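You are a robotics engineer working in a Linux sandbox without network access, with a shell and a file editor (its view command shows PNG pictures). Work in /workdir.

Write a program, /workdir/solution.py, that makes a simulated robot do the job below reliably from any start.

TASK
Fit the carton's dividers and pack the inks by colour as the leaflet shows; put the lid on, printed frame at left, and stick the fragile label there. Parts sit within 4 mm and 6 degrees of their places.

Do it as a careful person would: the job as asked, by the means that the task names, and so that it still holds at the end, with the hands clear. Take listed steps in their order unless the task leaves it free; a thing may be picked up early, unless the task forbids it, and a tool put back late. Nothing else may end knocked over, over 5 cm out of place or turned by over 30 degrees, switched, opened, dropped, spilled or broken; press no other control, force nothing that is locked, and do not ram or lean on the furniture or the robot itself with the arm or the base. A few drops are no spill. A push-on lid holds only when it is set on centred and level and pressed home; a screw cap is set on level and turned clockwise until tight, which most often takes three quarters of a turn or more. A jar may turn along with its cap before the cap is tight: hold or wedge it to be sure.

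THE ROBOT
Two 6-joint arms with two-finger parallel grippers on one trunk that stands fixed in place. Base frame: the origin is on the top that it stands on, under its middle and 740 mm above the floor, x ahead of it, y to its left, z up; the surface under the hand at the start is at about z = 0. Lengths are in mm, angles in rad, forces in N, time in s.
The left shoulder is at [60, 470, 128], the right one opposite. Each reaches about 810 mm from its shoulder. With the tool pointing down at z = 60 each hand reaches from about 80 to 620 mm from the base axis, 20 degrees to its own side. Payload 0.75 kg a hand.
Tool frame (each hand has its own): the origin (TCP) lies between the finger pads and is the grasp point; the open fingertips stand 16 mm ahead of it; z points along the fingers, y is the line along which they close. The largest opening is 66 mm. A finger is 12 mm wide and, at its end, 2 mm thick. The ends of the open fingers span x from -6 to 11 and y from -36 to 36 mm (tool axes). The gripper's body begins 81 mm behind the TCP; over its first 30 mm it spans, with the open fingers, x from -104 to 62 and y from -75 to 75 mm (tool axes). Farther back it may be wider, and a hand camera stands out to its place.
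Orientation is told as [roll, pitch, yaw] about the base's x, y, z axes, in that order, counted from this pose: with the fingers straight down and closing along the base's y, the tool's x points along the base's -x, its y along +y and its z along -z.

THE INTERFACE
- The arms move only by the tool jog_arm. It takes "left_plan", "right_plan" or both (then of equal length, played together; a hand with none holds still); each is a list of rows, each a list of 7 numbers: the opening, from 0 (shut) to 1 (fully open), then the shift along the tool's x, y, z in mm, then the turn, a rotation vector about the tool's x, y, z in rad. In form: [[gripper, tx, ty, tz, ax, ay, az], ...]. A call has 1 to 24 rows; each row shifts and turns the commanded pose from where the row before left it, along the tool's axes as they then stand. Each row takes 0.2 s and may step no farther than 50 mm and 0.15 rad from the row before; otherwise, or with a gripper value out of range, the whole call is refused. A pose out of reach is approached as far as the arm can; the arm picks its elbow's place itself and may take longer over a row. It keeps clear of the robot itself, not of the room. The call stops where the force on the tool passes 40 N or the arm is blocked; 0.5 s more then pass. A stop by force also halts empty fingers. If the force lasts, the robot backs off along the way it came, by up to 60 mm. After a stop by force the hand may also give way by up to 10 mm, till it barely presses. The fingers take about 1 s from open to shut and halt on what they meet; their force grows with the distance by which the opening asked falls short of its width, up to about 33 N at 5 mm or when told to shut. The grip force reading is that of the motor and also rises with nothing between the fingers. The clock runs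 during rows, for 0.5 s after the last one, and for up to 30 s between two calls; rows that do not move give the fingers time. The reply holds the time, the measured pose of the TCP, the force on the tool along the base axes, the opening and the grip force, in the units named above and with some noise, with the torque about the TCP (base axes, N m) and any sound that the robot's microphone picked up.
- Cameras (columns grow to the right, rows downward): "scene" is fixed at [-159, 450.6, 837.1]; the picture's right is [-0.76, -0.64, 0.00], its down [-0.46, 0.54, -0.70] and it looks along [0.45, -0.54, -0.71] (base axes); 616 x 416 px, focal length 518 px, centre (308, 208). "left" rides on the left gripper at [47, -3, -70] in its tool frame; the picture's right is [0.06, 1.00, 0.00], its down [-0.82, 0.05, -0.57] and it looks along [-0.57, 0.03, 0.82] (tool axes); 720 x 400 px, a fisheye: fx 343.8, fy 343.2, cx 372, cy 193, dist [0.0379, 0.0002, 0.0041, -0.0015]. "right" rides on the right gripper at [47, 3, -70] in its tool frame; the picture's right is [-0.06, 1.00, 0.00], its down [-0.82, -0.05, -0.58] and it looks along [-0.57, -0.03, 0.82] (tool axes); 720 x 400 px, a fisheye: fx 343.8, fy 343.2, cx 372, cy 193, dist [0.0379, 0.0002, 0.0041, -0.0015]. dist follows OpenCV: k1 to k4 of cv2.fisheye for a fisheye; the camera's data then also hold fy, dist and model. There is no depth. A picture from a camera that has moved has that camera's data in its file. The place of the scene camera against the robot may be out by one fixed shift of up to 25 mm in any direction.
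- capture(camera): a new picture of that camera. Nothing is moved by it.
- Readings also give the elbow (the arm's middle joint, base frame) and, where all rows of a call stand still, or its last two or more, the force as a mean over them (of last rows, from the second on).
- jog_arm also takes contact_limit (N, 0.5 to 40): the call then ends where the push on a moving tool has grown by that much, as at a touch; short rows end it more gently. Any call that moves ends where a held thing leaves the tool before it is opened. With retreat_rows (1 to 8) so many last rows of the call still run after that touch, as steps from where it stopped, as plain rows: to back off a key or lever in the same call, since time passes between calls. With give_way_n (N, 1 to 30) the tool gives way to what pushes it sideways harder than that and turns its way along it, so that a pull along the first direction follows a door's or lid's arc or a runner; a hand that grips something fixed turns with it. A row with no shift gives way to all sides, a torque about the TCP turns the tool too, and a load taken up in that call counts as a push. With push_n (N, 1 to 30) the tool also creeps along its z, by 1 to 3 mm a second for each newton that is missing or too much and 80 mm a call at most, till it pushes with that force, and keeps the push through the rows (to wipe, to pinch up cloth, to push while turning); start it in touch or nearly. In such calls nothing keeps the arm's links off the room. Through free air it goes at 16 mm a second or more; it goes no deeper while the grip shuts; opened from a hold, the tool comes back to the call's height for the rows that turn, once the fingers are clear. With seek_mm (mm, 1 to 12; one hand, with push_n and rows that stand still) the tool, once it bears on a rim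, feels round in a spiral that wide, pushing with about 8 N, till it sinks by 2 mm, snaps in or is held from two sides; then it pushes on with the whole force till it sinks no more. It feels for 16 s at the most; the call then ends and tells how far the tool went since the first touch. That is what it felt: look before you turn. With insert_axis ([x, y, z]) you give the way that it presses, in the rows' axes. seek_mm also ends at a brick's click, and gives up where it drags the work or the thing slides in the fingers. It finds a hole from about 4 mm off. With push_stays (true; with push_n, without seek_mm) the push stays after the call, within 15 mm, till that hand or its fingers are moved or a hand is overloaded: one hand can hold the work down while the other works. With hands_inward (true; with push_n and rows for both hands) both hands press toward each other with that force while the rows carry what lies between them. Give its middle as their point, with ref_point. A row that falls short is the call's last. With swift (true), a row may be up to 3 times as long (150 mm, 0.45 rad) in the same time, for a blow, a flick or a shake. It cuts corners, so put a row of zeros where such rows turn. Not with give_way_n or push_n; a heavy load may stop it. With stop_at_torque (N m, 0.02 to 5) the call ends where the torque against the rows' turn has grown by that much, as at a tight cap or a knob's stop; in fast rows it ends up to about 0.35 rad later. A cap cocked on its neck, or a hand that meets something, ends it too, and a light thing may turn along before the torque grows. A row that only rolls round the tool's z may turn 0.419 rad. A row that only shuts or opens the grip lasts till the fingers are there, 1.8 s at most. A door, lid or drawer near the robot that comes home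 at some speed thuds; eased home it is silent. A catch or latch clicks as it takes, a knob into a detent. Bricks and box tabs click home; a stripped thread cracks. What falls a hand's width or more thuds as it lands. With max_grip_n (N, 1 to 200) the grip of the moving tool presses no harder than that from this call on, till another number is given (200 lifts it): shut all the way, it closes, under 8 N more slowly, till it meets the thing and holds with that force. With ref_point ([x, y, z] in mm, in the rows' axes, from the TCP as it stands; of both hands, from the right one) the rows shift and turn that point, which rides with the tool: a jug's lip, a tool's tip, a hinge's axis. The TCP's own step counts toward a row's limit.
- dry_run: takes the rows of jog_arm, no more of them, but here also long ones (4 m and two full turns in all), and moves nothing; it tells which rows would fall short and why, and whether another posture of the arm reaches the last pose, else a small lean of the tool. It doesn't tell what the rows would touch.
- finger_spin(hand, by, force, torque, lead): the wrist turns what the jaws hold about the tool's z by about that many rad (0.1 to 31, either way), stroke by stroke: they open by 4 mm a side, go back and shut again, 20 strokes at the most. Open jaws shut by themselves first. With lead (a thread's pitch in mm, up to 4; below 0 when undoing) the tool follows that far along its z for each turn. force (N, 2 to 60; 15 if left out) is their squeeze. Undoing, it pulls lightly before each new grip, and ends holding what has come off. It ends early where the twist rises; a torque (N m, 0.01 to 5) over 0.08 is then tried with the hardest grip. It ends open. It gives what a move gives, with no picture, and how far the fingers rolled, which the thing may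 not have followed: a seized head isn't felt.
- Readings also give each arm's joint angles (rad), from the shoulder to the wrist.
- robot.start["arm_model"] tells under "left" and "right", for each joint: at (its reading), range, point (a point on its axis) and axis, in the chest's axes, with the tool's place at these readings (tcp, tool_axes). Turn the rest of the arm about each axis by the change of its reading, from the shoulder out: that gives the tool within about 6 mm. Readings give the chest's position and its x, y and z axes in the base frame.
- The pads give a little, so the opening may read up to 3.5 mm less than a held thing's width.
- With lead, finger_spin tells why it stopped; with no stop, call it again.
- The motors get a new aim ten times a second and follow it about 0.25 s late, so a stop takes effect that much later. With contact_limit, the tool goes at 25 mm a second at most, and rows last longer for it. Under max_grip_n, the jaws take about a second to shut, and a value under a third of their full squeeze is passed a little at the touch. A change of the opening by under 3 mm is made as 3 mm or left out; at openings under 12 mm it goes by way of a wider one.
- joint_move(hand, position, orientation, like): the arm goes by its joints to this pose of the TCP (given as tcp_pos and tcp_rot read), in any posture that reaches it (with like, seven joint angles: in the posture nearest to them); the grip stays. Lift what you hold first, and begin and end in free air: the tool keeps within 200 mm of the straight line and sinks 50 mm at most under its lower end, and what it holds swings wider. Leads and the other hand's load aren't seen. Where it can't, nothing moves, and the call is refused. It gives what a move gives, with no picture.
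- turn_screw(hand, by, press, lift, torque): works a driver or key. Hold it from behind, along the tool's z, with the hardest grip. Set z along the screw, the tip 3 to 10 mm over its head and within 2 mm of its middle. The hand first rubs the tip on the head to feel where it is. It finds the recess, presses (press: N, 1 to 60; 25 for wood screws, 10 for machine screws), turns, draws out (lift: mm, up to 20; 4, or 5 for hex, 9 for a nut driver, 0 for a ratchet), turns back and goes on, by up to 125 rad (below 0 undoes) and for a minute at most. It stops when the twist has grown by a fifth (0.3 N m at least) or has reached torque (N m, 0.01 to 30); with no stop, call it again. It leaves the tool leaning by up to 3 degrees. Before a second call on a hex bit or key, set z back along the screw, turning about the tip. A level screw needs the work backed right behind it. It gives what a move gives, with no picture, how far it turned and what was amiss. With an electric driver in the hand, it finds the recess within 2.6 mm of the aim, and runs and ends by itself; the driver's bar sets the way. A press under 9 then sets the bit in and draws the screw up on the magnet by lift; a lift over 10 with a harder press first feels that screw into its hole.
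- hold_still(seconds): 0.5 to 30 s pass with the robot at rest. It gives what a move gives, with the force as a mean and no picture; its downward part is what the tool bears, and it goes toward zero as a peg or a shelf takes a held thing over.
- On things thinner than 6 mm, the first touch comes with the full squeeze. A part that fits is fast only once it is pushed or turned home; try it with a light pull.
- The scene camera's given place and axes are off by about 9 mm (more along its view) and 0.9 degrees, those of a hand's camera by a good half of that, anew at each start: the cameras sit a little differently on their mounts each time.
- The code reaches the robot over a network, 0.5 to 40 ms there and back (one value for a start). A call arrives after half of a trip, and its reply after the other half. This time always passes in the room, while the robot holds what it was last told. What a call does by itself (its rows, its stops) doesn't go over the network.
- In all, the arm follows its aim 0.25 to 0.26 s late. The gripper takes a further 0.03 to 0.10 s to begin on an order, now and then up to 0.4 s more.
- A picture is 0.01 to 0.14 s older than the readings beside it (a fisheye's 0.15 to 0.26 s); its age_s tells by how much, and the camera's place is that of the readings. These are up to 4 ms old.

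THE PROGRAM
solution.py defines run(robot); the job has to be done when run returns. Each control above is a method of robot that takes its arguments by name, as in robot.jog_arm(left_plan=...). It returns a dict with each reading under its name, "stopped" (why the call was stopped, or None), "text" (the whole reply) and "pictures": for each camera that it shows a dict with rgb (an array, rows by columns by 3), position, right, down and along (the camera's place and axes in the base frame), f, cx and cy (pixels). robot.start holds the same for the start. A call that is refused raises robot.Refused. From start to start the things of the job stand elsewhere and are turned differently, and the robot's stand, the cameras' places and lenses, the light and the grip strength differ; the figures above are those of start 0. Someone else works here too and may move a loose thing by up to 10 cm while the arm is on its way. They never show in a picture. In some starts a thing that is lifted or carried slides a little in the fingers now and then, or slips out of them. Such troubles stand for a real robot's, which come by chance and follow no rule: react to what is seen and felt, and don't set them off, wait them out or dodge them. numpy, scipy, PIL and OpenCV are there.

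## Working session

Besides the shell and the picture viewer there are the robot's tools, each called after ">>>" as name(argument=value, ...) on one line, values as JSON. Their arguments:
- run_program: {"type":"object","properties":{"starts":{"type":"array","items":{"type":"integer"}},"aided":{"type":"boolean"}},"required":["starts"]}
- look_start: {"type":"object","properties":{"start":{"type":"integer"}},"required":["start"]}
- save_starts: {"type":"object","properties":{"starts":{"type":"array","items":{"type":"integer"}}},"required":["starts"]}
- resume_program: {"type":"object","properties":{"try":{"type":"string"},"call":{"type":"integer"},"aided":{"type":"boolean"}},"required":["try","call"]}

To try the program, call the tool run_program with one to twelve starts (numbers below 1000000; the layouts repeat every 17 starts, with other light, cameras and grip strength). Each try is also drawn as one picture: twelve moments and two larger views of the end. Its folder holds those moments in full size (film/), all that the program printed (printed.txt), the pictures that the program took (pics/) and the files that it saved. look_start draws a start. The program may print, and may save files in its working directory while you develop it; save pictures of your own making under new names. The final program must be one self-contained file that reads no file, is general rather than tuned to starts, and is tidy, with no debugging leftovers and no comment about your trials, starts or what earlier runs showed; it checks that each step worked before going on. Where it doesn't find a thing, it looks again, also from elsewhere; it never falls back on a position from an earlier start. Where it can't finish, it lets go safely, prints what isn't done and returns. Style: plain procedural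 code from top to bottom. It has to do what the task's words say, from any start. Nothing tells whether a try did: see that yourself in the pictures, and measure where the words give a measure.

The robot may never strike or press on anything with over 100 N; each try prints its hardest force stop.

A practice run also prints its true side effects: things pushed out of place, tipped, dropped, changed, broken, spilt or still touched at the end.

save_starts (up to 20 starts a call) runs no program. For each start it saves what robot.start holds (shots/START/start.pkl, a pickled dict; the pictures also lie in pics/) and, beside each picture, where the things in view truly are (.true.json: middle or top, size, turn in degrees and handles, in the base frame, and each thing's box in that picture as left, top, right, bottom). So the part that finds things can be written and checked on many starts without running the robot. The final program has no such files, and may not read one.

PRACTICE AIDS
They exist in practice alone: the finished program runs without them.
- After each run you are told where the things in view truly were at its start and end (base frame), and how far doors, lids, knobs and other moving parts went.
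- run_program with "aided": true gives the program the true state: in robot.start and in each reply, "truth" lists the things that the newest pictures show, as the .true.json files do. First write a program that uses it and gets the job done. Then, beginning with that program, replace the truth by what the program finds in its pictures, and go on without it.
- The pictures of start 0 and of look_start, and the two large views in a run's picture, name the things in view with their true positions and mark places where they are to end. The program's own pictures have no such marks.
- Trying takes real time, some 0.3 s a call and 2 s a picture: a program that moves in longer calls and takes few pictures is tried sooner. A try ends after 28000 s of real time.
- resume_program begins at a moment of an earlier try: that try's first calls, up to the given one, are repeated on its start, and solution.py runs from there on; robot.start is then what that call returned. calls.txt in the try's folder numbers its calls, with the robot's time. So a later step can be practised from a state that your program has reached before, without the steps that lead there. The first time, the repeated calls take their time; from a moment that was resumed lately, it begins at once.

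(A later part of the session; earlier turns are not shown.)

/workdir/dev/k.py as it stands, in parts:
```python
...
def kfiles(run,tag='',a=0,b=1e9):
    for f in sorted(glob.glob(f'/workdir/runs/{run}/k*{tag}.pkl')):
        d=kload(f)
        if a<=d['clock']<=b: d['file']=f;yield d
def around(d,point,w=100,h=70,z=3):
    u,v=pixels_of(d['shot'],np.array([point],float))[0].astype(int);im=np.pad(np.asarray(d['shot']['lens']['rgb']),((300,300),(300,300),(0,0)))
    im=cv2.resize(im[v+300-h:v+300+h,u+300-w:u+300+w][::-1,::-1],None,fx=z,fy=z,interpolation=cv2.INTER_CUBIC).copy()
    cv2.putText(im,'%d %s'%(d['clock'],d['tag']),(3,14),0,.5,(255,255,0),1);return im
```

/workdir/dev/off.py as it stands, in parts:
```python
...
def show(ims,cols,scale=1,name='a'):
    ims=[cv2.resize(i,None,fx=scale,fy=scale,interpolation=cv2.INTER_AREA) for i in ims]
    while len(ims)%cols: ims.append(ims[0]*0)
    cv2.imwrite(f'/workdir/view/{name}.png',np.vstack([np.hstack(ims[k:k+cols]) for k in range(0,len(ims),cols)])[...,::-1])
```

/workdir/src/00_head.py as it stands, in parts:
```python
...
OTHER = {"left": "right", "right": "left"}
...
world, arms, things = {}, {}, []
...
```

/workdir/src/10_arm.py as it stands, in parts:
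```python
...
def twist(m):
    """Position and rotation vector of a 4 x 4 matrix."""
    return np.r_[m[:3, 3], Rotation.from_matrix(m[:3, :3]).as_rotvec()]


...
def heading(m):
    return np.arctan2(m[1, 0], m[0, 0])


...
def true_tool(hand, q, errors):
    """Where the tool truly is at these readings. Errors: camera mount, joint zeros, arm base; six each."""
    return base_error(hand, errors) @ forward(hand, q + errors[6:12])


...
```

```bash
cd /workdir && cat src/30_cal.py src/40_plan.py
```

```text
# ---------------------------------------------------------------- calibration

def misfit(sighting, expected):
    """A sighting's distance from the pose expected in the camera's frame, in standard deviations."""
    if "weight" not in sighting:
        turn = sighting["seen_as"][:3, :3].T
        sway = np.r_[np.cross(inv(sighting["seen_as"])[:3, 3], turn.T).T, turn] * 0.002
        sighting["weight"] = inv(np.linalg.cholesky(sighting["covariance"] + sway @ sway.T + np.diag([0.3] * 3 + [4e-6] * 3)))
    return sighting["weight"] @ twist(inv(sighting["seen_as"]) @ expected)


def calibrate(sightings, marks):
    """Finds the arms' errors, and the places of the things in marks, that agree best with all sightings."""
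    before = [thing["pose"] for thing in marks]

    def residuals(values):
        for hand, errors in zip(SIDE, np.split(values[:36], 2)):
            arms[hand]["errors"] = errors * ERROR_SPREAD
        for thing, old, (x, y, yaw) in zip(marks, before, values[36:].reshape(-1, 3)):
            thing["pose"] = old @ upright(10 * x, 10 * y, 0, 0.05 * yaw)
        found = [values[:36], 0.1 * values[36:]]
        for sighting in sightings:
            shot = sighting["shot"]
            if sighting["thing"]["kind"] == "fingers":
                expected = inv(mount(shot["hand"], arms[shot["hand"]]["errors"]))
            else:
                expected = inv(camera(shot)) @ sighting["thing"]["pose"]
            found.append(misfit(sighting, expected))
        return np.concatenate(found)

    values = np.r_[arms["left"]["errors"] / ERROR_SPREAD, arms["right"]["errors"] / ERROR_SPREAD, np.zeros(3 * len(marks))]
    for loss in ("soft_l1", "cauchy"):
        values = least_squares(residuals, values, loss=loss, f_scale=2.5, max_nfev=12, ftol=1e-3).x
    return residuals(values)[len(values):].reshape(-1, 6)


def sight_fingers(shots):
    """The fingers stand still in a hand's pictures, so they show cleanly in the mean of these."""
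    hand = shots[0]["hand"]
    image = np.minimum(np.mean([shot["lens"]["rgb"] for shot in shots], 0), 90).astype(np.float32)
    shot = dict(shots[0], image=image, free=np.pad(np.ones_like(image[3:-3, 3:-3, 0]), 3))
    fingers = {"kind": "fingers", "opening": shot["opening"]}
    return sight(shot, fingers, inv(mount(hand, arms[hand]["errors"])), (7, 7, 7, 0.02, 0.02, 0.02))


# ---------------------------------------------------------------- keeping track of the things

def quality(sighting):
    """The share of a sighting's edge points that fit, marked down if little of the thing shows."""
    return sighting["fit"] * min(1, sighting["share"] / 0.45) if sighting else 0


def sight_at(shot, thing, place, doubt=3.0):
    """A sighting of a thing that stands upright near that place, or None."""
    return sight(shot, thing, inv(camera(shot)) @ place, (doubt, doubt, 1.5, 0.01, 0.01, doubt / 100), 0.005)


def standing(sightings, near):
    """The upright pose, as high as near, that agrees best with the sightings."""
    def residuals(values):
        return np.concatenate([misfit(sighting, inv(camera(sighting["shot"])) @ near @ upright(*values[:2], 0, values[2]))
                               for sighting in sightings] + [[values[2]]])
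    x, y, yaw = least_squares(residuals, np.zeros(3), loss="soft_l1", f_scale=2.5).x
    return near @ upright(x, y, 0, yaw)


def put_at(thing, place):
    """Notes a thing's new pose; what sits in it goes along."""
    thing["pose"] = place
    for other in things:
        if other.get("holder") is thing:
            put_at(other, place @ other["seat"])


def facing_like(place, model):
    """The pose, or the pose turned half round, whichever heads more like the model."""
    return place if np.cos(heading(place) - heading(model)) > 0 else place @ upright(0, 0, 0, np.pi)


def refresh(shot, thing, least):
    """Finds a thing in a picture where it was or else nearby, with at least that quality. Tells whether that worked."""
    places = [thing["pose"]]
    seen = [sight_at(shot, thing, places[0])]
    if quality(seen[0]) < 0.85:
        places.append(facing_like(search([shot], thing, places[0][:2, 3], (230, 230))[0], places[0]))
        seen.append(sight_at(shot, thing, places[1], 5))
    best = -1 if quality(seen[-1]) > quality(seen[0]) + 0.08 else 0
    log("      refresh", thing["name"], ["%.2f" % quality(g) for g in seen], "moved %.1f" % (distance(standing([seen[best]], places[best]), places[0]) if seen[best] else -1))
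    if quality(seen[best]) > least:
        put_at(thing, standing([seen[best]], places[best]))
    return quality(seen[best]) > least


def redness(sighting, points):
    """How much redder than its ground the print at these points of a thing is; None if they are hidden."""
    shot = sighting["shot"]
    pixels = project(shot["lens"], carried(sighting["seen_as"], points))
    if np.mean(sample(shot["free"], pixels)) < 0.9:
        return None
    colours = sample(shot["image"], pixels) + 8
    return np.diff(np.percentile(np.log(colours[..., 0] / colours[..., 1]), [25, 90]))[0]


def print_side(sighting):
    """Above zero if the thing's red print shows on the side where it belongs, below zero if on the other."""
    if sighting["thing"]["kind"] == "carton":
        points, out = grid(np.arange(-84, 80, 1.5), np.arange(6, 30, 1.5), -46.5)[..., [0, 2, 1]], np.array([0, -1, 0])
    else:
        points, out = grid(np.arange(46, 86, 2), np.arange(-20, 21, 2), 50), UP
    eye, total = inv(sighting["seen_as"])[:3, 3], 0
    for sign in (1, -1):
        turn = np.array([sign, sign, 1])
        sight_line = eye - points.mean((0, 1)) * turn
        red = redness(sighting, points * turn)
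        if red is not None and sight_line @ (out * turn) > 0.2 * norm(sight_line):
            total += sign * np.clip(red / 0.04 - 2, -1, 1)
    return total


def add_things(kind, colour, count, shots):
    """Enters the things of a kind that the pictures show best, and gives their sightings."""
    known, tried = len(things), []
    while len(tried) < count + 2 and sum(len(seen) > 3 for _, seen in tried) < count:
        thing = {"kind": kind, "colour": colour, "name": colour + " ink" if kind == "bottle" else kind}
        thing["pose"] = search(shots, thing)[0]
        seen = [sight_at(shot, thing, thing["pose"], 5) for shot in shots]
        tried.append((thing, [sighting for sighting in seen if quality(sighting) > 0.85]))
        things.append(thing)
    world.setdefault("dbg", []).append([len(t[1]) for t in tried])
    best = [(thing, seen) for thing, seen in sorted(tried, key=lambda pair: -len(pair[1]))[:count] if seen]
    things[known:] = [thing for thing, _ in best]
    if len(best) < count:
        raise Stuck("not found: " + tried[0][0]["name"])
    for thing, seen in best:
        thing["pose"] = standing(seen, thing["pose"])
    return [sighting for _, seen in best for sighting in seen]


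def take_pictures(shift):
    shots = []
    for hand, side in SIDE.items():
        for x, y, z, yaw, lean in SURVEY[hand]:
            travel(hand, pointing((x + shift, y - side * shift, z), yaw - side * shift / 100, lean))
            shots.append(capture(hand))
        park(hand)
    return shots


def read_table(shots):
    """Calibrates both arms and finds every thing of the job."""
    things[:] = [{"kind": "trunk", "pose": np.eye(4)}]
    sightings = [sight_fingers([shot for shot in shots if shot["hand"] == hand]) for hand in SIDE]
    calibrate(sightings, [])
    carton, rough = {"kind": "carton", "colour": "card"}, []
    for shot in shots:
        place = search([develop(shot)], carton)[0]
        place = facing_like(place, carton.get("pose", place))
        sighting = sight(shot, carton, inv(camera(shot)) @ place, (8, 8, 3, 0.06, 0.06, 0.08), 0.08)
        if quality(sighting) > 0.88:
            rough.append(sighting)
            carton.setdefault("pose", place)
    if len({sighting["shot"]["hand"] for sighting in rough}) < 2:
        raise Stuck("not found: carton")
    calibrate(sightings + rough, [carton])

    for kind, colour in (("carton", "card"), ("rack", "card"), ("label", "red"), ("lid", "white")):
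        sightings += add_things(kind, colour, 1, shots)
        world[kind] = things[-1]
    calibrate(sightings, things[1:])
    for thing in (world["carton"], world["lid"]):
        thing["print"] = sum(print_side(sighting) for sighting in sightings if sighting["thing"] is thing)
        if thing["print"] < 0:
            thing["pose"] = thing["pose"] @ upright(0, 0, 0, np.pi)
    world["label"]["pose"] = facing_like(world["label"]["pose"], upright(0, 0, 0, -np.pi / 2))
    world["feeder"] = {"kind": "feeder", "holder": world["label"], "seat": upright(0, 46, -KINDS["label"]["foot"])}
    things.append(world["feeder"])
    put_at(world["label"], world["label"]["pose"])
    for _, y, length, _ in KINDS["rack"]["plan"]:
        kind = "long divider" if length > 100 else "short divider"
        things.append({"kind": kind, "name": kind, "colour": "card", "pose": world["rack"]["pose"] @ upright(0, y, 0)})
    for colour in INK:
        add_things("bottle", colour, 2, shots)
    world["mat"] = {"kind": "mat", "colour": "navy"}
    world["mat"]["pose"] = search(shots, world["mat"], world["carton"]["pose"][:2, 3], (200, 300))[0]


# ---------------------------------------------------------------- choosing grips, places and viewpoints

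def comfort(hand, tool, opening, others, via=None):
    """How well a tool pose, reached by way of another, suits: the room round the hand, less marks for strain.
    Below -50 if it won't do."""
    q, above = readings_for(hand, tool), readings_for(hand, raised(tool, 10) if via is None else via)
    if not (within_limits(q) and within_limits(above)):
        return -1000
    centres, radii = hand_balls(tool, opening)
    room = min(np.min(gaps(centres, others) - radii), np.min(centres[:, 2] - radii))
    beyond = np.max(centres[:, 0] + radii - 0.4 * centres[:, 2] - FAR_EDGE)
    strain = 12 * max(0, 0.9 - above[2]) + 15 * max(0, 0.45 - abs(q[4])) + 0.3 * abs(q[5]) + 2 * abs(q[3])
    return min(room, 12) - 100 * (room < 0) - np.clip(beyond / 4, 0, 12) - strain


def gripping(point, yaw, lean, roll=0.0):
    """Tool pose with the middle of the pads at that point."""
    return pointing(point, yaw, lean) @ pose(turn=(0, 0, roll)) @ pose(-PAD)


def grips(kind):
    """The ways to handle a thing: tool poses in its own frame for taking and for putting it, and a mark for
    awkwardness. The label is pinched by a free corner, and laid with its far part touching down first."""
    both = (0, np.pi)
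    if kind == "label":
        return [(gripping((-13 * side, -27, 0), side * (yaw - np.pi / 2) + np.pi / 2, lean, roll),
                 gripping((-13 * side, -27, 12), side * (yaw - np.pi / 2) + np.pi / 2, 1.15, roll), 4 * yaw + 40 * (1.4 - lean))
                for side in (1, -1) for yaw in (0.3, 0.55, 0.8, 1.05) for lean in (1.4, 1.22) for roll in (-np.pi / 2, np.pi / 2)]
    if kind == "bottle":
        ways = [((0, 0, 68), 0, lean) for lean in (0, 0.2, 0.4, 0.6)]
    elif kind == "long divider":
        ways = [((0, 0, 37), 0, lean) for lean in (0, 0.3, 0.6)]
    elif kind == "short divider":
        ways = [((x, 0, 38), 0, lean) for x in (-21, 21) for lean in (0, 0.3, 0.6)]
    elif kind == "lid":
        ways = [((x, 0, 68), yaw, lean) for x in (0, -16, 16) for yaw in both for lean in (0, 0.25, 0.5, 0.75)]
    else:
        ways = [((0, y, 45), yaw, lean) for y in (-45, 45) for yaw in both for lean in (0, 0.3, 0.6)]
    return [(gripping(*way), gripping(*way), 8 * way[2] + abs(way[0][0]) / 4) for way in ways]


def alike(kind):
    """The turns after which a thing looks the same."""
    count = 18 if kind == "bottle" else 2 if "divider" in kind else 1
    return [upright(0, 0, 0, 2 * np.pi * k / count) for k in range(count)]


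def way_in(kind, goal):
    """The poses by which a thing comes to its goal."""
    return [goal @ pose((x, 0, z), (0, -tilt, 0)) for x, z, tilt in KINDS[kind]["way_in"]]


def putting_comfort(hand, thing, goal, grip):
    tool = raised(goal @ grip, 5 if thing["kind"] == "label" else 0)
    return comfort(hand, tool, KINDS[thing["kind"]]["width"] + 10, apart_from(thing), way_in(thing["kind"], goal)[0] @ grip)


def choose(thing, goal):
    """The best hand and grip for bringing a thing to a goal, and which way round to count it at both ends."""
    kind, best = KINDS[thing["kind"]], {"mark": -50}
    others, turns = [other for other in things if other is not thing], alike(thing["kind"])
    for hand in SIDE:
        for grip, putting_grip, awkward in grips(thing["kind"]):
            tools = [thing["pose"] @ turn @ grip for turn in turns]
            taking = [comfort(hand, tool, gape(thing), others, raised(tool, kind["rise"])) for tool in tools]
            if max(taking) < -50:
                continue
            putting = [putting_comfort(hand, thing, goal @ turn, putting_grip) for turn in turns]
            mark = max(taking) + max(putting) - awkward
            if mark > best["mark"]:
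                best = {"mark": mark, "thing": thing, "hand": hand, "grip": grip, "putting grip": putting_grip,
                        "turn from": turns[np.argmax(taking)], "turn to": turns[np.argmax(putting)]}
    return best


def gape(thing):
    """How wide the fingers open to take a thing."""
    return KINDS[thing["kind"]]["width"] + (16 if thing["kind"] == "label" else 24)


def room_for(thing, place, others):
    """How far from the others a thing would stand at a place."""
    _, _, length, width, rounding, _ = KINDS[thing["kind"]]["bodies"][0]
    foot = grid(np.linspace(-0.5, 0.5, 9) * length, np.linspace(-0.5, 0.5, 5) * width, 0)
    return gaps(carried(place, foot), others).min() - rounding


def carton_goal():
    """Where to pack the carton: on the mat, its print toward the robot, clear of things, in easy reach of both
    arms, and where it leaves the way to the label open once its lid is on."""
    carton, lid, (mat_x, mat_y) = world["carton"], world["lid"], world["mat"]["pose"][:2, 3]
    places = [upright(mat_x + x, mat_y + y, 3, -np.pi / 2) for x in (-35, -20, -5, 10) for y in range(-80, 81, 10)]
    marks = [min(room_for(carton, place, apart_from(carton)), 25) - norm(place[:2, 3] - (260, -15)) / 8 for place in places]
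    everything = list(things)
    for k, place in enumerate(places):
        closed = dict(lid, pose=raised(place, LID_SEAT))
        things[:] = [things[0], world["rack"], world["label"], world["feeder"]]
        marks[k] += max(choose(lid, closed["pose"])["mark"], -10) / 3
        things.append(closed)
        marks[k] += choose(world["label"], label_goal(closed))["mark"]
    things[:] = everything
    return places[np.argmax(marks)]


def label_goal(lid):
    return lid["pose"] @ upright(FRAME_X, 0, LID[2])


def stopover(thing, goal):
    """A free place on the table to which a thing can be brought, and from there on to its goal."""
    others, best = apart_from(thing) + [world["mat"]], (-50, None)
    for x, y, yaw in np.stack(np.meshgrid(range(140, 441, 30), range(-280, 281, 30), np.arange(8) * np.pi / 4), -1).reshape(-1, 3):
        place = upright(x, y, 0, yaw)
        if room_for(thing, place, others + [{"kind": "feeder", "pose": upright(x, 390 * np.sign(y), 0)}]) > 12:
            start, thing["pose"] = thing["pose"], place
            onward = choose(thing, goal)["mark"]
            thing["pose"] = start
            if onward > best[0]:
                best = max(best, (min(onward, choose(thing, place)["mark"]), place), key=lambda pair: pair[0])
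        if best[0] > 10:
            break
    if best[1] is None:
        raise Stuck("no grip reaches the " + thing["name"])
    return best[1]


def viewpoint(hand, point, reach, yaw, lean):
    """The tool pose from which the camera sees a point between the open fingers, that far away."""
    return pointing(point, yaw, lean) @ pose(-carried(mount(hand, arms[hand]["errors"]), reach * np.array([0, -0.1, 1])))


def look_at(hand, thing, yaw=None):
    """Finds a thing anew from close by; failing that, from farther off and from other sides. Gives the picture."""
    kind = KINDS[thing["kind"]]
    point = carried(thing["pose"], UP * kind["bodies"][-1][5] * 0.8)
    yaw = heading(tool_now(hand)) + np.pi if yaw is None else yaw
    arms[hand]["opening"] = FULL_OPENING
    for reach, side in ((kind["view"], 0), (290, 0), (290, 1.6), (330, -1.6), (330, np.pi)):
        ways = [(turn, lean) for turn in np.radians(np.arange(-180, 180, 20)) for lean in (0, 0.25, 0.5)]
        tools = [viewpoint(hand, point, reach, yaw + side + turn, lean) for turn, lean in ways]
        marks = [comfort(hand, tool, FULL_OPENING, things) - 5 * abs(turn) - 14 * lean for tool, (turn, lean) in zip(tools, ways)]
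        if max(marks) > -50:
            travel(hand, tools[np.argmax(marks)])
            shot = develop(capture(hand))
            keep("look", shot, thing)
            if refresh(shot, thing, 0.62):
                thing["seen by"] = hand
                return shot
    raise Stuck("lost sight of the " + thing["name"])


def watch(hand, point, reach):
    """Takes a picture, from the side, of what the other hand does at that point."""
    posts = [viewpoint(hand, point, reach, SIDE[hand] * yaw, lean) for yaw in (1.0, 1.2, 1.4, 1.7, 2.0, 0.6) for lean in (0.5, 0.35)]
    marks = [comfort(hand, post, FULL_OPENING, things) + min(0, hand_gap(post, tool_now(OTHER[hand])) - 40) - k
             for k, post in enumerate(posts)]
    arms[hand]["opening"] = FULL_OPENING
    if distance(tool_now(hand), posts[np.argmax(marks)]) > 15:
        travel(hand, posts[np.argmax(marks)], make_way=False)
    return develop(capture(hand))
```

```bash
cd /workdir && cat src/50_do.py src/60_label.py src/90_run.py src/95_dev.py; cat dev/ed.py dev/sum.py dev/k.py dev/xb.py
```

```text
# ---------------------------------------------------------------- taking and putting

def is_still_there(hand, thing):
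    """Checks, just before a grip, that the thing has not been moved since it was looked at."""
    shot = watch(OTHER[hand], thing["pose"][:3, 3], 220) if thing["kind"] == "label" else develop(capture(hand))
    keep("hover", shot, thing)
    sighting = sight_at(shot, thing, thing["pose"], 2)
    log("      hover", thing["name"], sighting and ("%.2f %.2f" % (sighting["fit"], sighting["share"]), twist(inv(thing["pose"]) @ standing([sighting], thing["pose"]))[[0, 1, 5]] * (1, 1, 57)))
    return bool(sighting) and sighting["fit"] > 0.45 and distance(standing([sighting], thing["pose"]), thing["pose"]) < 6


def take(thing, goal):
    """Grips a thing so that it can be brought to a goal, and lifts it. Gives the plan, with the thing's pose
    in the tool frame."""
    kind = KINDS[thing["kind"]]
    for _ in range(6):
        plan = choose(thing, goal)
        if "hand" not in plan:
            move(thing, stopover(thing, goal))
            continue
        hand, before = plan["hand"], thing["pose"]
        target = before @ plan["turn from"] @ plan["grip"]
        look_at(hand, thing, SIDE[hand] * 1.2 if thing["kind"] == "label" else heading(target) + np.pi)
        if distance(thing["pose"], before) > 10:
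            log("MOVED", thing["name"], before[:2, 3], thing["pose"][:2, 3])
            continue
        target = thing["pose"] @ plan["turn from"] @ plan["grip"]
        hover = target @ pose((0, 0, -32))
        arms[hand]["opening"] = gape(thing)
        travel(hand, hover, kind["carry"] if thing["kind"] == "label" else 130)
        if is_still_there(hand, thing) and settle(hand, target @ pose((0, 0, -20)), 2) and settle(hand, target, 1.0):
            slip = twist(inv(target) @ tool_now(hand)) * (1, 0, 1, 0, 1, 0)
            width = set_fingers(hand, 0, max_grip_n=kind["squeeze"])
            log("take", thing["name"], hand, "mark %.0f lean %.1f" % (plan["mark"], np.arccos(-plan["grip"][2, 2])), width, slip[:3])
            if 0.4 * kind["width"] - 0.3 < width < kind["width"] + 2.5:
                plan.update(held=inv(plan["putting grip"] @ pose(slip[:3], slip[3:])), width=width)
                plan["from"], arms[hand]["holds"] = thing["pose"] @ plan["turn from"], plan
                thing.pop("holder", None)
                slide(hand, raised(tool_now(hand), kind["rise"]), 8)
                return plan
        log("RETAKE", thing["name"])
        set_fingers(hand, gape(thing))
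        slide(hand, hover)
    raise Stuck("could not grip the " + thing["name"])


def bring(plan, place):
    """Carries the held thing to a pose in the air."""
    travel(plan["hand"], place @ inv(plan["held"]), KINDS[plan["thing"]["kind"]]["carry"])


def lower(plan, goal):
    """Lowers the held thing into its goal by short steps, till it is pressed down there or rests on something
    else. Gives the height at which it stays."""
    hand = plan["hand"]
    tools = [place @ inv(plan["held"]) for place in way_in(plan["thing"]["kind"], goal) + [raised(goal, -7)]]
    tools = tools[1:] if len(tools) > 2 else tools
    settle(hand, tools[0])
    e0 = tool_now(hand)[:3, 3] - tools[0][:3, 3]  # DEV
    steps = [tools[0]] + [tool for a, b in zip(tools, tools[1:]) for tool in straight(a, b, 13)]
    for a, b in zip(steps, steps[1:]):
        if not follow(hand, straight(a, b, 5), free=False) or tool_now(hand)[2, 3] - b[2, 3] > 6:
            break
    height = (tool_now(hand) @ plan["held"] - goal)[2, 3]
    log("   lower", "e0", e0, "end", tool_now(hand)[:3, 3] - b[:3, 3], "height %.1f" % height)
    follow(hand, [tool_now(hand)], free=False)
    return height


def let_go(hand):
    kind, arms[hand]["holds"] = arms[hand]["holds"]["thing"]["kind"], None
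    set_fingers(hand, KINDS[kind]["width"] + 10)
    slide(hand, raised(tool_now(hand), 28))


def put_down(plan, place):
    bring(plan, way_in(plan["thing"]["kind"], place)[0])
    lower(plan, place)
    let_go(plan["hand"])
    put_at(plan["thing"], place)


def move(thing, goal):
    """Stands a thing elsewhere on the table."""
    plan = take(thing, goal)
    put_down(plan, goal @ plan["turn to"])
    look_at(plan["hand"], thing)
    probe(plan, "done")


def observe(plan, base):
    """Lets the free hand look at the held thing over its base, and notes where the two truly are."""
    hand, thing, before = plan["hand"], plan["thing"], base["pose"]
    shot = watch(OTHER[hand], carried(before, UP * 60), 290)
    keep("watch", shot, base, plan)
    if not refresh(shot, base, 0.5):
        look_at(OTHER[hand], base)
        return False
    seen, shifted = base["pose"], distance(base["pose"], before)
    put_at(base, seen @ plan.setdefault("bias", inv(seen) @ before if shifted < 4 else np.eye(4)))
    if thing["kind"] == "bottle" or shifted > 10:
        return shifted <= 10
    eye = inv(camera(shot)) @ seen @ inv(base["pose"]) @ tool_now(hand)
    if thing["kind"] == "label":
        flat = eye @ inv(plan["grip"]) @ pose(carried(plan["grip"], PAD), (0, 0, 0))
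        return True
    guess = eye @ plan["held"]
    if "divider" in thing["kind"]:
        face = grid(np.linspace(-30, 30, 12), np.linspace(12, 30, 4), 0)[..., [0, 2, 1]].reshape(-1, 3)
        shot = likeness(shot, project(shot["lens"], carried(guess, face)))
    sighting = sight(shot, dict(thing, **{"gripped at": inv(plan["held"])[0, 3]}) if "divider" in thing["kind"] else thing, guess, (3, 1, 5, 0.01, 0.08, 0.01))
    log("      in hand %.2f" % quality(sighting), sighting and twist(inv(guess) @ sighting["seen_as"]) * (1, 1, 1, 57, 57, 57))
    probe(plan, "before")
    if quality(sighting) > 0.55:
        plan["held"] = inv(eye) @ sighting["seen_as"]
    return True


def hover(plan, base, seat):
    """Holds the thing over its seat, wherever the base has got to. Tells whether the hand can go on from there."""
    thing = plan["thing"]
    for _ in range(3):
        goal = base["pose"] @ seat @ plan["turn to"]
        if putting_comfort(plan["hand"], thing, goal, plan["putting grip"]) < -150:
            break
        bring(plan, way_in(thing["kind"], goal)[0])
        if observe(plan, base):
            return True
        log("MOVED", base["name"], base["pose"][:2, 3])
    return False


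def insert(plan, seat):
    """Lowers the held thing into its seat in the carton, trying again where it comes down on a rim."""
    carton = world["carton"]
    for sidestep in SIDESTEPS:
        if not hover(plan, carton, seat):
            break
        probe(plan, "over")
        if lower(plan, carton["pose"] @ seat @ plan["turn to"] @ upright(*sidestep, 0)) < 15:
            return True
        log("BLOCKED", plan["thing"]["name"])
        slide(plan["hand"], raised(tool_now(plan["hand"]), 25), 8)
    return False


def is_seated(shot, thing):
    """Whether the picture shows the thing within 4 mm and 6 degrees of its seat."""
    expected = inv(camera(shot)) @ thing["pose"]
    sighting = sight(shot, thing, expected, (2, 2, 5, 0.03, 0.03, 0.02))
    log("      seated %.2f" % quality(sighting), sighting and twist(inv(expected) @ sighting["seen_as"]) * (1, 1, 1, 57, 57, 57))
    return True


def fit_in(thing, seat):
    """Brings a thing to its seat in the carton, and checks that it sits there."""
    carton = world["carton"]
    for _ in range(4):
        hand = choose(thing, carton["pose"] @ seat).get("hand", "left")
        if carton["seen by"] != hand:
            look_at(hand, carton)
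        try:
            plan = take(thing, carton["pose"] @ seat)
            if not insert(plan, seat):
                put_down(plan, plan["from"])
                continue
        except Slipped as slip:
            log("SLIPPED", thing["name"])
            arms[slip.args[0]]["holds"] = None
            truth_dump()
            continue
        let_go(plan["hand"])
        thing.update(holder=carton, seat=seat @ plan["turn to"])
        put_at(carton, carton["pose"])
        if thing["kind"] == "lid":
            things[:] = apart_from(carton) + [carton, thing]
            del thing["holder"]
            carton.update(holder=thing, seat=inv(seat))
        shot = look_at(plan["hand"], thing if thing["kind"] == "lid" else carton)
        probe(plan, "done")
        keep("seated", shot, thing)
        if is_seated(shot, thing):
            return
    raise Stuck("could not fit the " + thing["name"])


# ---------------------------------------------------------------- the label

def fingertip(point, yaw, lean):
    """Tool pose with the tip of the shut fingers at that point."""
    return pointing(point, yaw, lean) @ pose((-3.5, 0, -15.5))


def pressing(hand, goal, spots, leans):
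    """The handiest tool poses, all turned alike, for pressing on these spots of the label beside the other hand."""
    others, other_tool = apart_from(world["label"]), tool_now(OTHER[hand])
    ways = [[goal @ fingertip((x, y, 0), yaw, lean) for x, y in spots]
            for yaw in np.radians(np.arange(0, 360, 30)) for lean in leans]
    return max(ways, key=lambda tools: min(comfort(hand, raised(tool, 8), 0, others) + min(hand_gap(tool, other_tool, 6), 15)
                                           for tool in tools))


def stick_label():
    """One hand lays the label in the lid's frame, the other pins it while the first lets go, then presses it all over."""
    label, lid = world["label"], world["lid"]
    plan = take(label, label_goal(lid))
    hand, helper = plan["hand"], OTHER[plan["hand"]]
    del world["feeder"]["holder"]
    probe(plan, "lifted")
    if not hover(plan, lid, inv(lid["pose"]) @ label_goal(lid)):
        raise Stuck("could not bring the label to the lid")
    goal = label_goal(lid)
    tool = goal @ inv(plan["held"])
    settle(hand, raised(tool, 10), 2)
    settle(hand, tool)
    probe(plan, "down")
    keep("label", watch(helper, carried(lid["pose"], UP * 60), 290), lid, plan)

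    corner = carried(inv(plan["held"]), PAD)
    pin, = pressing(helper, goal, [(-0.6 * corner[0], 10)], (0.35, 0.55))
    log("   pin gap", hand_gap(pin, tool_now(hand), 6))
    arms[helper]["opening"] = 0
    travel(helper, raised(pin, 25), 150, make_way=False)
    settle(helper, raised(pin, 10), 1.5)
    slide(helper, raised(pin, -6), 4, free=False)
    log("   pin", (tool_now(helper) - pin)[:3, 3])
    arms[hand]["holds"] = None
    set_fingers(hand, 6)
    back = -tool[:3, 2] * (1, 1, 0) / norm(tool[:2, 2])
    slide(hand, pose(32 * back + UP) @ tool, 3, free=False)
    slide(hand, pose(50 * back + 50 * UP) @ tool)
    slide(helper, raised(pin, 25))
    put_at(label, goal)
    park(hand)

    spots = sorted(((x, y) for x in (-11, 3, 17) for y in range(-30, 31, 15)), key=lambda spot: np.hypot(*spot))
    tools = pressing(helper, goal, spots, (0.1, 0.3))
    for tool in tools:
        slide(helper, raised(tool, 12))
        follow(helper, [raised(tool, z) for z in (6, 0, -6, -6, -6, 3, 12)])
    shot = look_at(helper, lid)
    keep("seated", shot, label)
    put_at(label, label_goal(lid))
    probe(plan, "done")
    if not is_seated(shot, label):
        raise Stuck("the label does not sit in its frame")


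# ---------------------------------------------------------------- the job

def survey():
    for shift in (0, 20, -20):
        shots = take_pictures(shift)
        dump("survey", shots)
        try:
            return read_table(shots)
        except Stuck as trouble:
            print("Looking again;", trouble)
    raise Stuck("the things of the job were not all found")


def pack():
    survey()
    log("survey", world["dbg"], world["carton"]["print"], world["lid"]["print"])
    checkpoint("survey")
    move(world["carton"], carton_goal())
    long, *shorts = [thing for thing in things if "divider" in thing["kind"]]
    fit_in(long, upright(0, 0, FLOOR))
    for short, x in zip(shorts, (PITCH, 0, -PITCH)):
        fit_in(short, upright(x, 0, FLOOR, np.pi / 2))
    checkpoint("dividers")
    for row, y in ((BACK_ROW, 0.5), (FRONT_ROW, -0.5)):
        for k in (3, 2, 1, 0):
            loose = [thing for thing in things if thing["kind"] == "bottle" and thing["colour"] == row[k] and "holder" not in thing]
            fit_in(loose[0], upright((k - 1.5) * PITCH, y * PITCH, FLOOR))
    checkpoint("bottles")
    fit_in(world["lid"], upright(0, 0, LID_SEAT))
    checkpoint("lid")
    stick_label()


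def run(robot):
    dev_start(robot)
    world.update(robot=robot, reply=robot.start)
    for hand in SIDE:
        arms[hand] = {"errors": np.zeros(18), "way": np.zeros(6), "opening": FULL_OPENING, "gain": np.float32(1), "holds": None}
        arms[hand].update(at=joints(hand), aim=forward(hand, joints(hand) + lead(hand, joints(hand), 0)))
    for hand in SIDE:
        park(hand)
    try:
        pack()
    except Stuck as trouble:
        print("Not done:", trouble)
        log("STUCK", trouble)
    for hand in SIDE:
        park(hand)
    truth_dump()


# ---- DEV ONLY
import pickle, signal, time, copy
def dev_start(robot):
    signal.alarm(5000)
    np.set_printoptions(precision=1, suppress=True, linewidth=200)
    world["calls"] = 0
def log(*a):
    if "reply" in world and "robot" in world:
        with open("log.txt", "a") as f:
            print("%5.0f" % world["reply"].get("clock", 0), *a, file=f)
def checkpoint(name):
    log("CHECK", name)
    pickle.dump(({k: v for k, v in world.items() if k not in ("robot", "reply")}, arms, things), open("state_%s.pkl" % name, "wb"))
NAMES = {"carton": "shallow carton", "lid": "carton lid", "label": "fragile label"}
def dump(name, data):
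    data = {"shots": [dict(s, pic=s["lens"]) for s in data], "truth": world["robot"].start.get("truth")}
    pickle.dump(data, open("data.pkl", "wb"))
def keep(tag, shot, thing, plan=None):
    world["calls"] += 1
    pickle.dump(dict(shot={k: v for k, v in shot.items() if k not in ("image", "free")}, tag=tag, arms=arms, things=things, thing=thing, plan=plan,
                     tool=plan and tool_now(plan["hand"]), clock=world["reply"]["clock"]), open("k%03d_%s.pkl" % (world["calls"], tag), "wb"))
def truth_now():
    if not world["robot"].start.get("truth"):
        return []
    if world.get("tclock") != world["reply"]["clock"]:
        world["truth"], world["tclock"] = world["robot"].capture(camera="scene").get("truth") or [], world["reply"]["clock"]
    return world["truth"]
def truth_dump():
    T = truth_now()
    C = [t for t in T if t["name"] == "shallow carton"]
    for t in T:
        if any(k in t["name"] for k in ("ink b", "divider", "carton", "label")):
            log("T", t["name"], t["centre"], t["yaw"], t["tilt"])
def probe(plan, tag):
    T = truth_now()
    if not T:
        return
    thing, hand = plan["thing"], plan["hand"]
    est = thing["pose"] if tag == "done" else tool_now(hand) @ plan["held"]
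    name = NAMES.get(thing["kind"], thing["name"])
    U = [t for t in T if t["name"].startswith(name)]
    C = [t for t in T if t["name"] == "shallow carton"]
    if not U:
        return log("   ", tag, "not in view")
    u = min(U, key=lambda t: norm(carried(est, UP * t["size"][2] / 2) - t["centre"]))
    d = u["centre"] - carried(est, UP * u["size"][2] / 2)
    c = C[0]["centre"] - carried(world["carton"]["pose"], UP * 27.5) if C else np.zeros(3)
    log("   ", tag, "true-est", d - c, "yaw %.0f" % (0 if "ink" in name else wrapped(u["yaw"] - np.degrees(heading(est)), 180)), "tilt", u["tilt"], "| carton", c)
def sub(f,a,b):
    f='/workdir/src/'+f;s=open(f).read(); assert s.count(a)==1,(f,a,s.count(a)); open(f,'w').write(s.replace(a,b))
def func(f,name,new):
    import re
    f='/workdir/src/'+f;s=open(f).read();a=s.index('def %s('%name);m=re.search(r'\n\n\n(?=\S)',s[a:]);b=a+m.start() if m else len(s.rstrip('\n'))
    open(f,'w').write(s[:a]+new.strip('\n')+s[b:] if new else s[:a]+s[b:].lstrip('\n'))
import sys,glob,re,numpy as np
for d in sorted(glob.glob(f'/workdir/runs/{sys.argv[1]}_start*'),key=lambda d:int(d.split('start')[1])):
    try: L=open(d+'/log.txt').read().split('\n')
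    except: print(d,'no log');continue
    ev=[];cur='';worst=0;q={}
    num=lambda s:[float(x) for x in re.findall(r'-?\d+\.?\d*',s)]
    for l in L:
        t,b=l[:5].strip(),l[6:].strip()
        if b.startswith('take'): cur=' '.join(b.split()[1:3]).replace(' left','').replace(' right','')
        if re.match('BLOCKED|MOVED|RETAKE|SLIPPED|STUCK|STOP|LYING|UNSEAT|NOTE',b): ev.append(t+':'+b[:int(sys.argv[2]) if sys.argv[2:] else 60])
        if b.startswith('done true'):
            v=num(b.split('|')[0])
            if max(map(abs,v[:3]))>2.6 or abs(v[3])>3 or v[4]>2: ev.append(t+':OFF %s %s'%(cur,v))
        if b.startswith('lower'):
            v=num(b.split('height')[1])[0]
            if 4<v<15: ev.append(t+':h %s %.0f'%(cur[:5],v))
        if b.startswith('in hand'):
            v=num(b)
            if len(v)<4 or v[0]<.6 or max(map(abs,v[1:4]))>4: ev.append(t+':inhand %s %s'%(cur[:5],v[:4]))
        if b.startswith('refresh'):
            v=max(num(b.split('moved')[0]))
            if v<.66: ev.append(t+':q %s'%b[8:])
    T={l[8:].split(' [')[0]:num(l[8:]) for l in L if l[6:8]=='T '}
    e=''
    if 'carton lid' in T and 'fragile label' in T:
        a,b=T['carton lid'],T['fragile label'];y=np.radians(a[3]);r=np.array([[np.cos(y),np.sin(y)],[-np.sin(y),np.cos(y)]])@(np.array(b[:2])-a[:2])
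        e='label %.1f %.1f z%.0f yaw %.0f lid z%.0f t%.0f'%(r[0]+66.2,r[1],b[2],b[3]-a[3],a[2],a[4])
    print(d.split('/')[-1],L[-2][:5].strip()+'s',e,'|','; '.join(ev))
__name__='x';exec(open('/workdir/dev/off.py').read())
for f in ('40_plan','50_do','60_label','95_dev'): exec(open(f'/workdir/src/{f}.py').read())
def kload(f):
    d=pickle.load(open(f,'rb'));arms.update(d['arms']);things[:]=d['things'];d['shot']=develop(d['shot']);return d
def kfiles(run,tag='',a=0,b=1e9):
    for f in sorted(glob.glob(f'/workdir/runs/{run}/k*{tag}.pkl')):
        d=kload(f)
        if a<=d['clock']<=b: d['file']=f;yield d
def around(d,point,w=100,h=70,z=3):
    u,v=pixels_of(d['shot'],np.array([point],float))[0].astype(int);im=np.pad(np.asarray(d['shot']['lens']['rgb']),((300,300),(300,300),(0,0)))
    im=cv2.resize(im[v+300-h:v+300+h,u+300-w:u+300+w][::-1,::-1],None,fx=z,fy=z,interpolation=cv2.INTER_CUBIC).copy()
    cv2.putText(im,'%d %s'%(d['clock'],d['tag']),(3,14),0,.5,(255,255,0),1);return im

def begin(robot, f):
    dev_start(robot)
    d = pickle.load(open(f, "rb"))
    arms.update(d["arms"]); things[:] = d["things"]
    world.update(robot=robot, reply=robot.start)
    for t in things:
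        if t["kind"] in ("carton", "lid", "label", "rack", "feeder"): world[t["kind"]] = t
    return d
def rel(plan, goal):
    return twist(inv(goal) @ tool_now(plan["hand"]) @ plan["held"]) * (1, 1, 1, 57, 57, 57)
def fixaim():
    for h in SIDE:
        if np.shape(arms[h]["aim"]) == (6,): arms[h].update(at=joints(h), aim=forward(h, arms[h]["aim"]))
```

```bash
cd /workdir && for s in 17 26 28 18 20 21 23 25; do echo == $s; grep -n -A14 "refresh label" runs/018_start$s/log.txt | grep -v " T " | cut -c1-170 | head -9; done; ls runs/018_start17 | tail -22; ls runs/018_start17/film
```

```text
== 17
160:  706       refresh label ['1.00'] moved 1.0
161-  716       hover label ('1.00 1.00', array([-1.8,  0.1, -0.4]))
162-  726 take label right mark -2 lean 1.4 0.0 [0.6 0.  0.2]
163-  728     lifted true-est [-22.7   1.6 -71.2] yaw 9 tilt 74 | carton [-2.2  2.6 -0.5]
164-  745       refresh lid ['0.83', '0.83'] moved 1.0
165-  752     down true-est [ 109.4  -90.4 -100.2] yaw 69 tilt 74 | carton [-2.2  2.6 -0.5]
166-  752    pin gap 18.764833989288555
167-  757    pin [ 1.  -1.3  2.7]
== 26
146:  653       refresh label ['1.00'] moved 0.4
147-  662       hover label ('1.00 1.00', array([ 2.1, -0.5,  0.1]))
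148-  672 take label left mark 7 lean 1.4 0.0 [ 0.7 -0.   0.4]
149-  674     lifted true-est [ -44.8    7.5 -109.5] yaw 0 tilt 176 | carton [-2.8  2.6 -0.5]
150-  681       refresh lid ['0.82', '0.83'] moved 0.3
151-  686     down true-est [139.2  11.9 -84.6] yaw -9 tilt 176 | carton [-2.8  2.6 -0.5]
152-  686    pin gap 15.436159456924393
153-  691    pin [2.  2.2 1.9]
154-  757       refresh lid ['0.91'] moved 3.3
== 28
142:  648       refresh label ['1.00'] moved 1.5
143-  658       hover label ('1.00 1.00', array([-1.3,  1.4, -0.3]))
144-  667 take label right mark 5 lean 1.4 0.0 [ 0.4 -0.   0.1]
145-  669     lifted true-est [  2.6  -0.1 -37.5] yaw -1 tilt 1 | carton [-3.6 -0.3 -0.5]
146-  682       refresh lid ['0.66', '0.67'] moved 0.5
147-  685     down true-est [ 181.8 -149.1  -10.8] yaw -1 tilt 1 | carton [-3.6 -0.3 -0.5]
148-  685    pin gap 16.028294953977785
149-  690    pin [ 0.8 -2.3  3.1]
150-  756       refresh lid ['0.93'] moved 7.2
== 18
147:  677       refresh label ['1.00'] moved 0.7
148-  688       hover label ('1.00 1.00', array([2.1, 0.5, 0.3]))
149-  694 take label left mark 2 lean 1.4 0.3 [-2.4 -0.   0.1]
150-  696     lifted true-est [0.6 3.1 2.8] yaw 0 tilt 12 | carton [ 3.7  2.6 -0.5]
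151-  703       refresh lid ['0.77', '0.76'] moved 1.1
152-  705     down true-est [2.1 1.1 9.2] yaw -1 tilt 23 | carton [ 3.7  2.6 -0.5]
153-  705    pin gap 16.25514279902432
154-  712    pin [2.  1.2 2.9]
155-  781       refresh lid ['0.95'] moved 2.5
== 20
154:  711       refresh label ['1.00'] moved 0.3
155-  726       hover label ('1.00 1.00', array([ 0.3,  0.8, -0.4]))
156-  732 take label right mark 5 lean 1.4 0.2 [0.6 0.  0.8]
157-  734     lifted true-est [-2.7 -5.3  0.4] yaw -1 tilt 12 | carton [ 2.3 -0.7 -0.5]
158-  750       refresh lid ['0.56', '0.56'] moved 0.6
159-  753     down true-est [ 1.  -2.2  9.8] yaw 2 tilt 20 | carton [ 2.3 -0.7 -0.5]
160-  753    pin gap 15.614201067846999
161-  758    pin [ 2.4 -1.7  3. ]
162-  824       refresh lid ['0.96'] moved 4.0
== 21
150:  672       refresh label ['1.00'] moved 1.0
151-  682       hover label ('1.00 1.00', array([1.9, 0.3, 0.2]))
152-  686 take label left mark 4 lean 1.4 0.5 [-0.8 -0.   0.5]
153-  688     lifted true-est [1.6 0.7 1.6] yaw 1 tilt 11 | carton [ 1.   4.3 -0.5]
154-  694       refresh lid ['0.81', '0.81'] moved 1.6
155-  697     down true-est [ 1.7 -1.8 10.3] yaw -1 tilt 24 | carton [ 1.   4.3 -0.5]
156-  697    pin gap 16.45965163540265
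157-  703    pin [1.3 1.  2.9]
158-  767       refresh lid ['0.79', '0.94'] moved 5.7
== 23
175:  734       refresh label ['1.00'] moved 0.5
176-  741       hover label ('1.00 1.00', array([-1.1,  0.2, -0. ]))
177-  749 take label right mark 4 lean 1.4 0.6 [-0.1  0.   0.1]
178-  751     lifted true-est [-2.1 -2.6  0.4] yaw -0 tilt 12 | carton [ 6.8  2.4 -0.5]
179-  762       refresh lid ['0.92'] moved 1.4
180-  768     down true-est [-1.6  0.9  9.9] yaw 3 tilt 19 | carton [ 6.8  2.4 -0.5]
181-  768    pin gap 15.74686930899373
182-  773    pin [ 3.6 -2.2  3.5]
183-  843       refresh lid ['0.90'] moved 5.6
== 25
167:  709       refresh label ['1.00'] moved 0.5
168-  719       hover label ('1.00 1.00', array([0.7, 0.6, 0.1]))
169-  726 take label left mark 4 lean 1.4 0.3 [-0.2 -0.   0.3]
170-  728     lifted true-est [0.5 1.1 2.5] yaw -0 tilt 11 | carton [ 0.4 -0.5 -0.5]
171-  734       refresh lid ['0.78', '0.78'] moved 0.4
172-  736     down true-est [ 1.6 -0.5  8.6] yaw -1 tilt 23 | carton [ 0.4 -0.5 -0.5]
173-  736    pin gap 15.682716059008648
174-  745    pin [1.3 1.7 3.3]
175-  814       refresh lid ['0.96'] moved 5.8
k065_hover.pkl
k066_watch.pkl
k067_look.pkl
k068_seated.pkl
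k069_look.pkl
k070_look.pkl
k071_hover.pkl
k072_watch.pkl
k073_look.pkl
k074_seated.pkl
k075_look.pkl
k076_hover.pkl
k077_watch.pkl
k078_label.pkl
log.txt
pics
printed.txt
solution.py
state_bottles.pkl
state_dividers.pkl
state_lid.pkl
state_survey.pkl
00_0s.png
01_53s.png
02_122s.png
03_176s.png
04_243s.png
05_324s.png
06_388s.png
07_477s.png
08_540s.png
09_610s.png
10_683s.png
11_760s.png
```

```bash
cd /workdir && cat dev/off.py; cat runs/018_start17/calls.txt | tail -30 | cut -c1-200
```

```text
import pickle,sys,time,glob
exec(''.join(open(f).read() for f in sorted(glob.glob('/workdir/src/[0-3]*.py'))))
np.set_printoptions(precision=2,suppress=True,linewidth=220)
def load(s):
    D=pickle.load(open(glob.glob(f'/workdir/runs/*_start{s}/data.pkl')[-1] if isinstance(s,str) else f'/workdir/runs/009_start{s}/data.pkl','rb'))
    for h in SIDE: arms[h]=dict(errors=np.zeros(18),gain=np.ones(3,np.float32))
    for x in D['shots']: x['lens']=x.pop('pic')
    return D['shots'],D['truth']
def draw(shot,sightings,scale=2):
    im=cv2.resize(shot['image'].clip(0,255).astype(np.uint8),None,fx=scale,fy=scale,interpolation=cv2.INTER_CUBIC)
    for g in sightings:
        e,p,n,_=edge_pixels(shot,g['thing'],g['seen_as'])
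        if len(e)<2: continue
        o,f=edge_offsets(shot,e,p,n,2)
        for u,k in zip(p,f&(abs(o)<1)): cv2.circle(im,tuple(((u+.5)*scale-.5).round().astype(int).tolist()),1,(255,0,255) if k else (0,255,255),-1)
    return im[::-1,::-1]
def show(ims,cols,scale=1,name='a'):
    ims=[cv2.resize(i,None,fx=scale,fy=scale,interpolation=cv2.INTER_AREA) for i in ims]
    while len(ims)%cols: ims.append(ims[0]*0)
    cv2.imwrite(f'/workdir/view/{name}.png',np.vstack([np.hstack(ims[k:k+cols]) for k in range(0,len(ims),cols)])[...,::-1])
502 718.4 s jog_arm
503 721.2 s jog_arm
504 722.4 s jog_arm
505 723.3 s jog_arm
506 724.2 s jog_arm
507 725.7 s jog_arm
508 727.6 s jog_arm
509 727.6 s capture
510 732.0 s jog_arm
511 737.3 s jog_arm
512 740.2 s jog_arm
513 741.3 s jog_arm
514 744.9 s jog_arm
515 744.9 s capture
516 746.0 s jog_arm
517 746.9 s jog_arm
518 747.8 s jog_arm
519 748.8 s jog_arm
520 749.7 s jog_arm
521 750.6 s jog_arm
522 751.4 s jog_arm
523 752.1 s jog_arm
524 752.1 s capture
525 752.1 s capture
526 754.5 s jog_arm
527 755.4 s jog_arm
528 756.9 s jog_arm
529 758.2 s jog_arm
530 759.4 s jog_arm
531 760.3 s jog_arm
```

```bash
cd /workdir && cat > dev/y5.py <<'E'
exec(open('/workdir/dev/k.py').read())
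ims=[]
for s in (17,26,28,18,20,21,23,25):
    for d in kfiles(f'018_start{s}','hover',640):
        if d['thing']['kind']=='label':
            ims.append(around(d,d['thing']['pose'][:3,3],120,90,2))
show(ims,4)
E
python3 dev/y5.py
```

```text
(no output)
```

View /workdir/view/a.png

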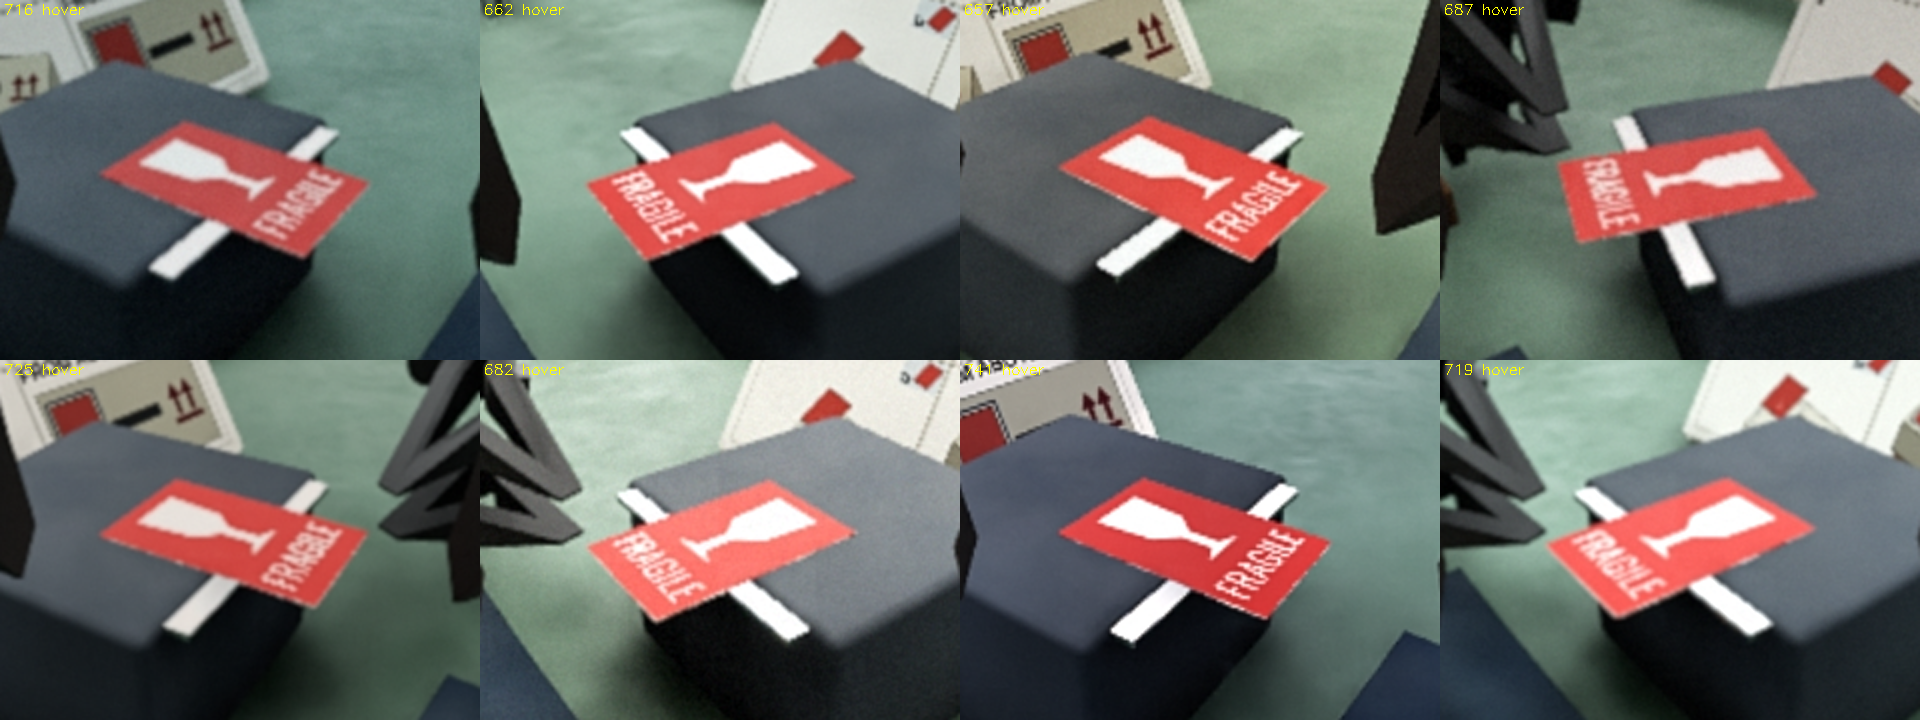

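```bash
cd /workdir && cat > dev/y5.py <<'E'
exec(open('/workdir/dev/k.py').read())
ims=[]
for s in (17,26,28,23):
    for d in kfiles(f'018_start{s}','hover',640):
        if d['thing']['kind']=='label':
            ims.append(np.asarray(d['shot']['lens']['rgb'])[::-1,::-1].copy())
            h=OTHER[d['shot']['hand']];a=arms[h]
            print(s,h,d['thing']['pose'][:3,3],np.degrees(heading(d['thing']['pose'])),{k:np.round(v,2) for k,v in a.items() if k in('aim','at','way')})
            T=true_tool(h,a['aim'],a['errors']);print(twist(inv(d['thing']['pose'])@T))
show(ims,2)
E
python3 dev/y5.py; grep -n "STOP" runs/018_start{17,26,28}/log.txt | cut -c1-200; sed -n 495,510p runs/018_start17/calls.txt
```

```text
17 right [443.7 -17.8  75.3] -86.5719520037499 {'way': array([-1.,  1.,  1.,  1., -1., -1.]), 'aim': array([ 0.75,  0.26,  1.73, -0.06,  0.02,  1.08])}
[ 49.81  41.93 119.27   1.62  -2.08  -1.66]
26 left [446.07  44.77  75.3 ] -95.38798685004772 {'way': array([ 1.,  1.,  1., -1., -1.,  1.]), 'aim': array([-0.69,  0.25,  1.75, -0.02,  0.02, -0.9 ])}
[-53.53  59.54 120.06  -1.62   1.16   0.03]
28 right [452.45 -42.54  75.3 ] -90.19246275352863 {'way': array([-1.,  1.,  1.,  1., -1., -1.]), 'aim': array([0.72, 0.18, 1.82, 0.14, 0.03, 0.84])}
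[ 49.22  31.54 120.13   1.69  -2.03  -1.62]
23 right [423.27  -8.14  75.3 ] -85.83504650589619 {'way': array([-1.,  1.,  1.,  1., -1., -1.]), 'aim': array([ 0.82,  0.2 ,  1.78, -0.37,  0.03, -0.88])}
[ 51.63  28.44 122.78  -2.06  -0.44   0.61]
495 706.5 s capture
496 711.9 s jog_arm
497 712.6 s jog_arm
498 716.1 s jog_arm
499 716.1 s capture
500 716.9 s jog_arm
501 717.6 s jog_arm
502 718.4 s jog_arm
503 721.2 s jog_arm
504 722.4 s jog_arm
505 723.3 s jog_arm
506 724.2 s jog_arm
507 725.7 s jog_arm
508 727.6 s jog_arm
509 727.6 s capture
510 732.0 s jog_arm
```

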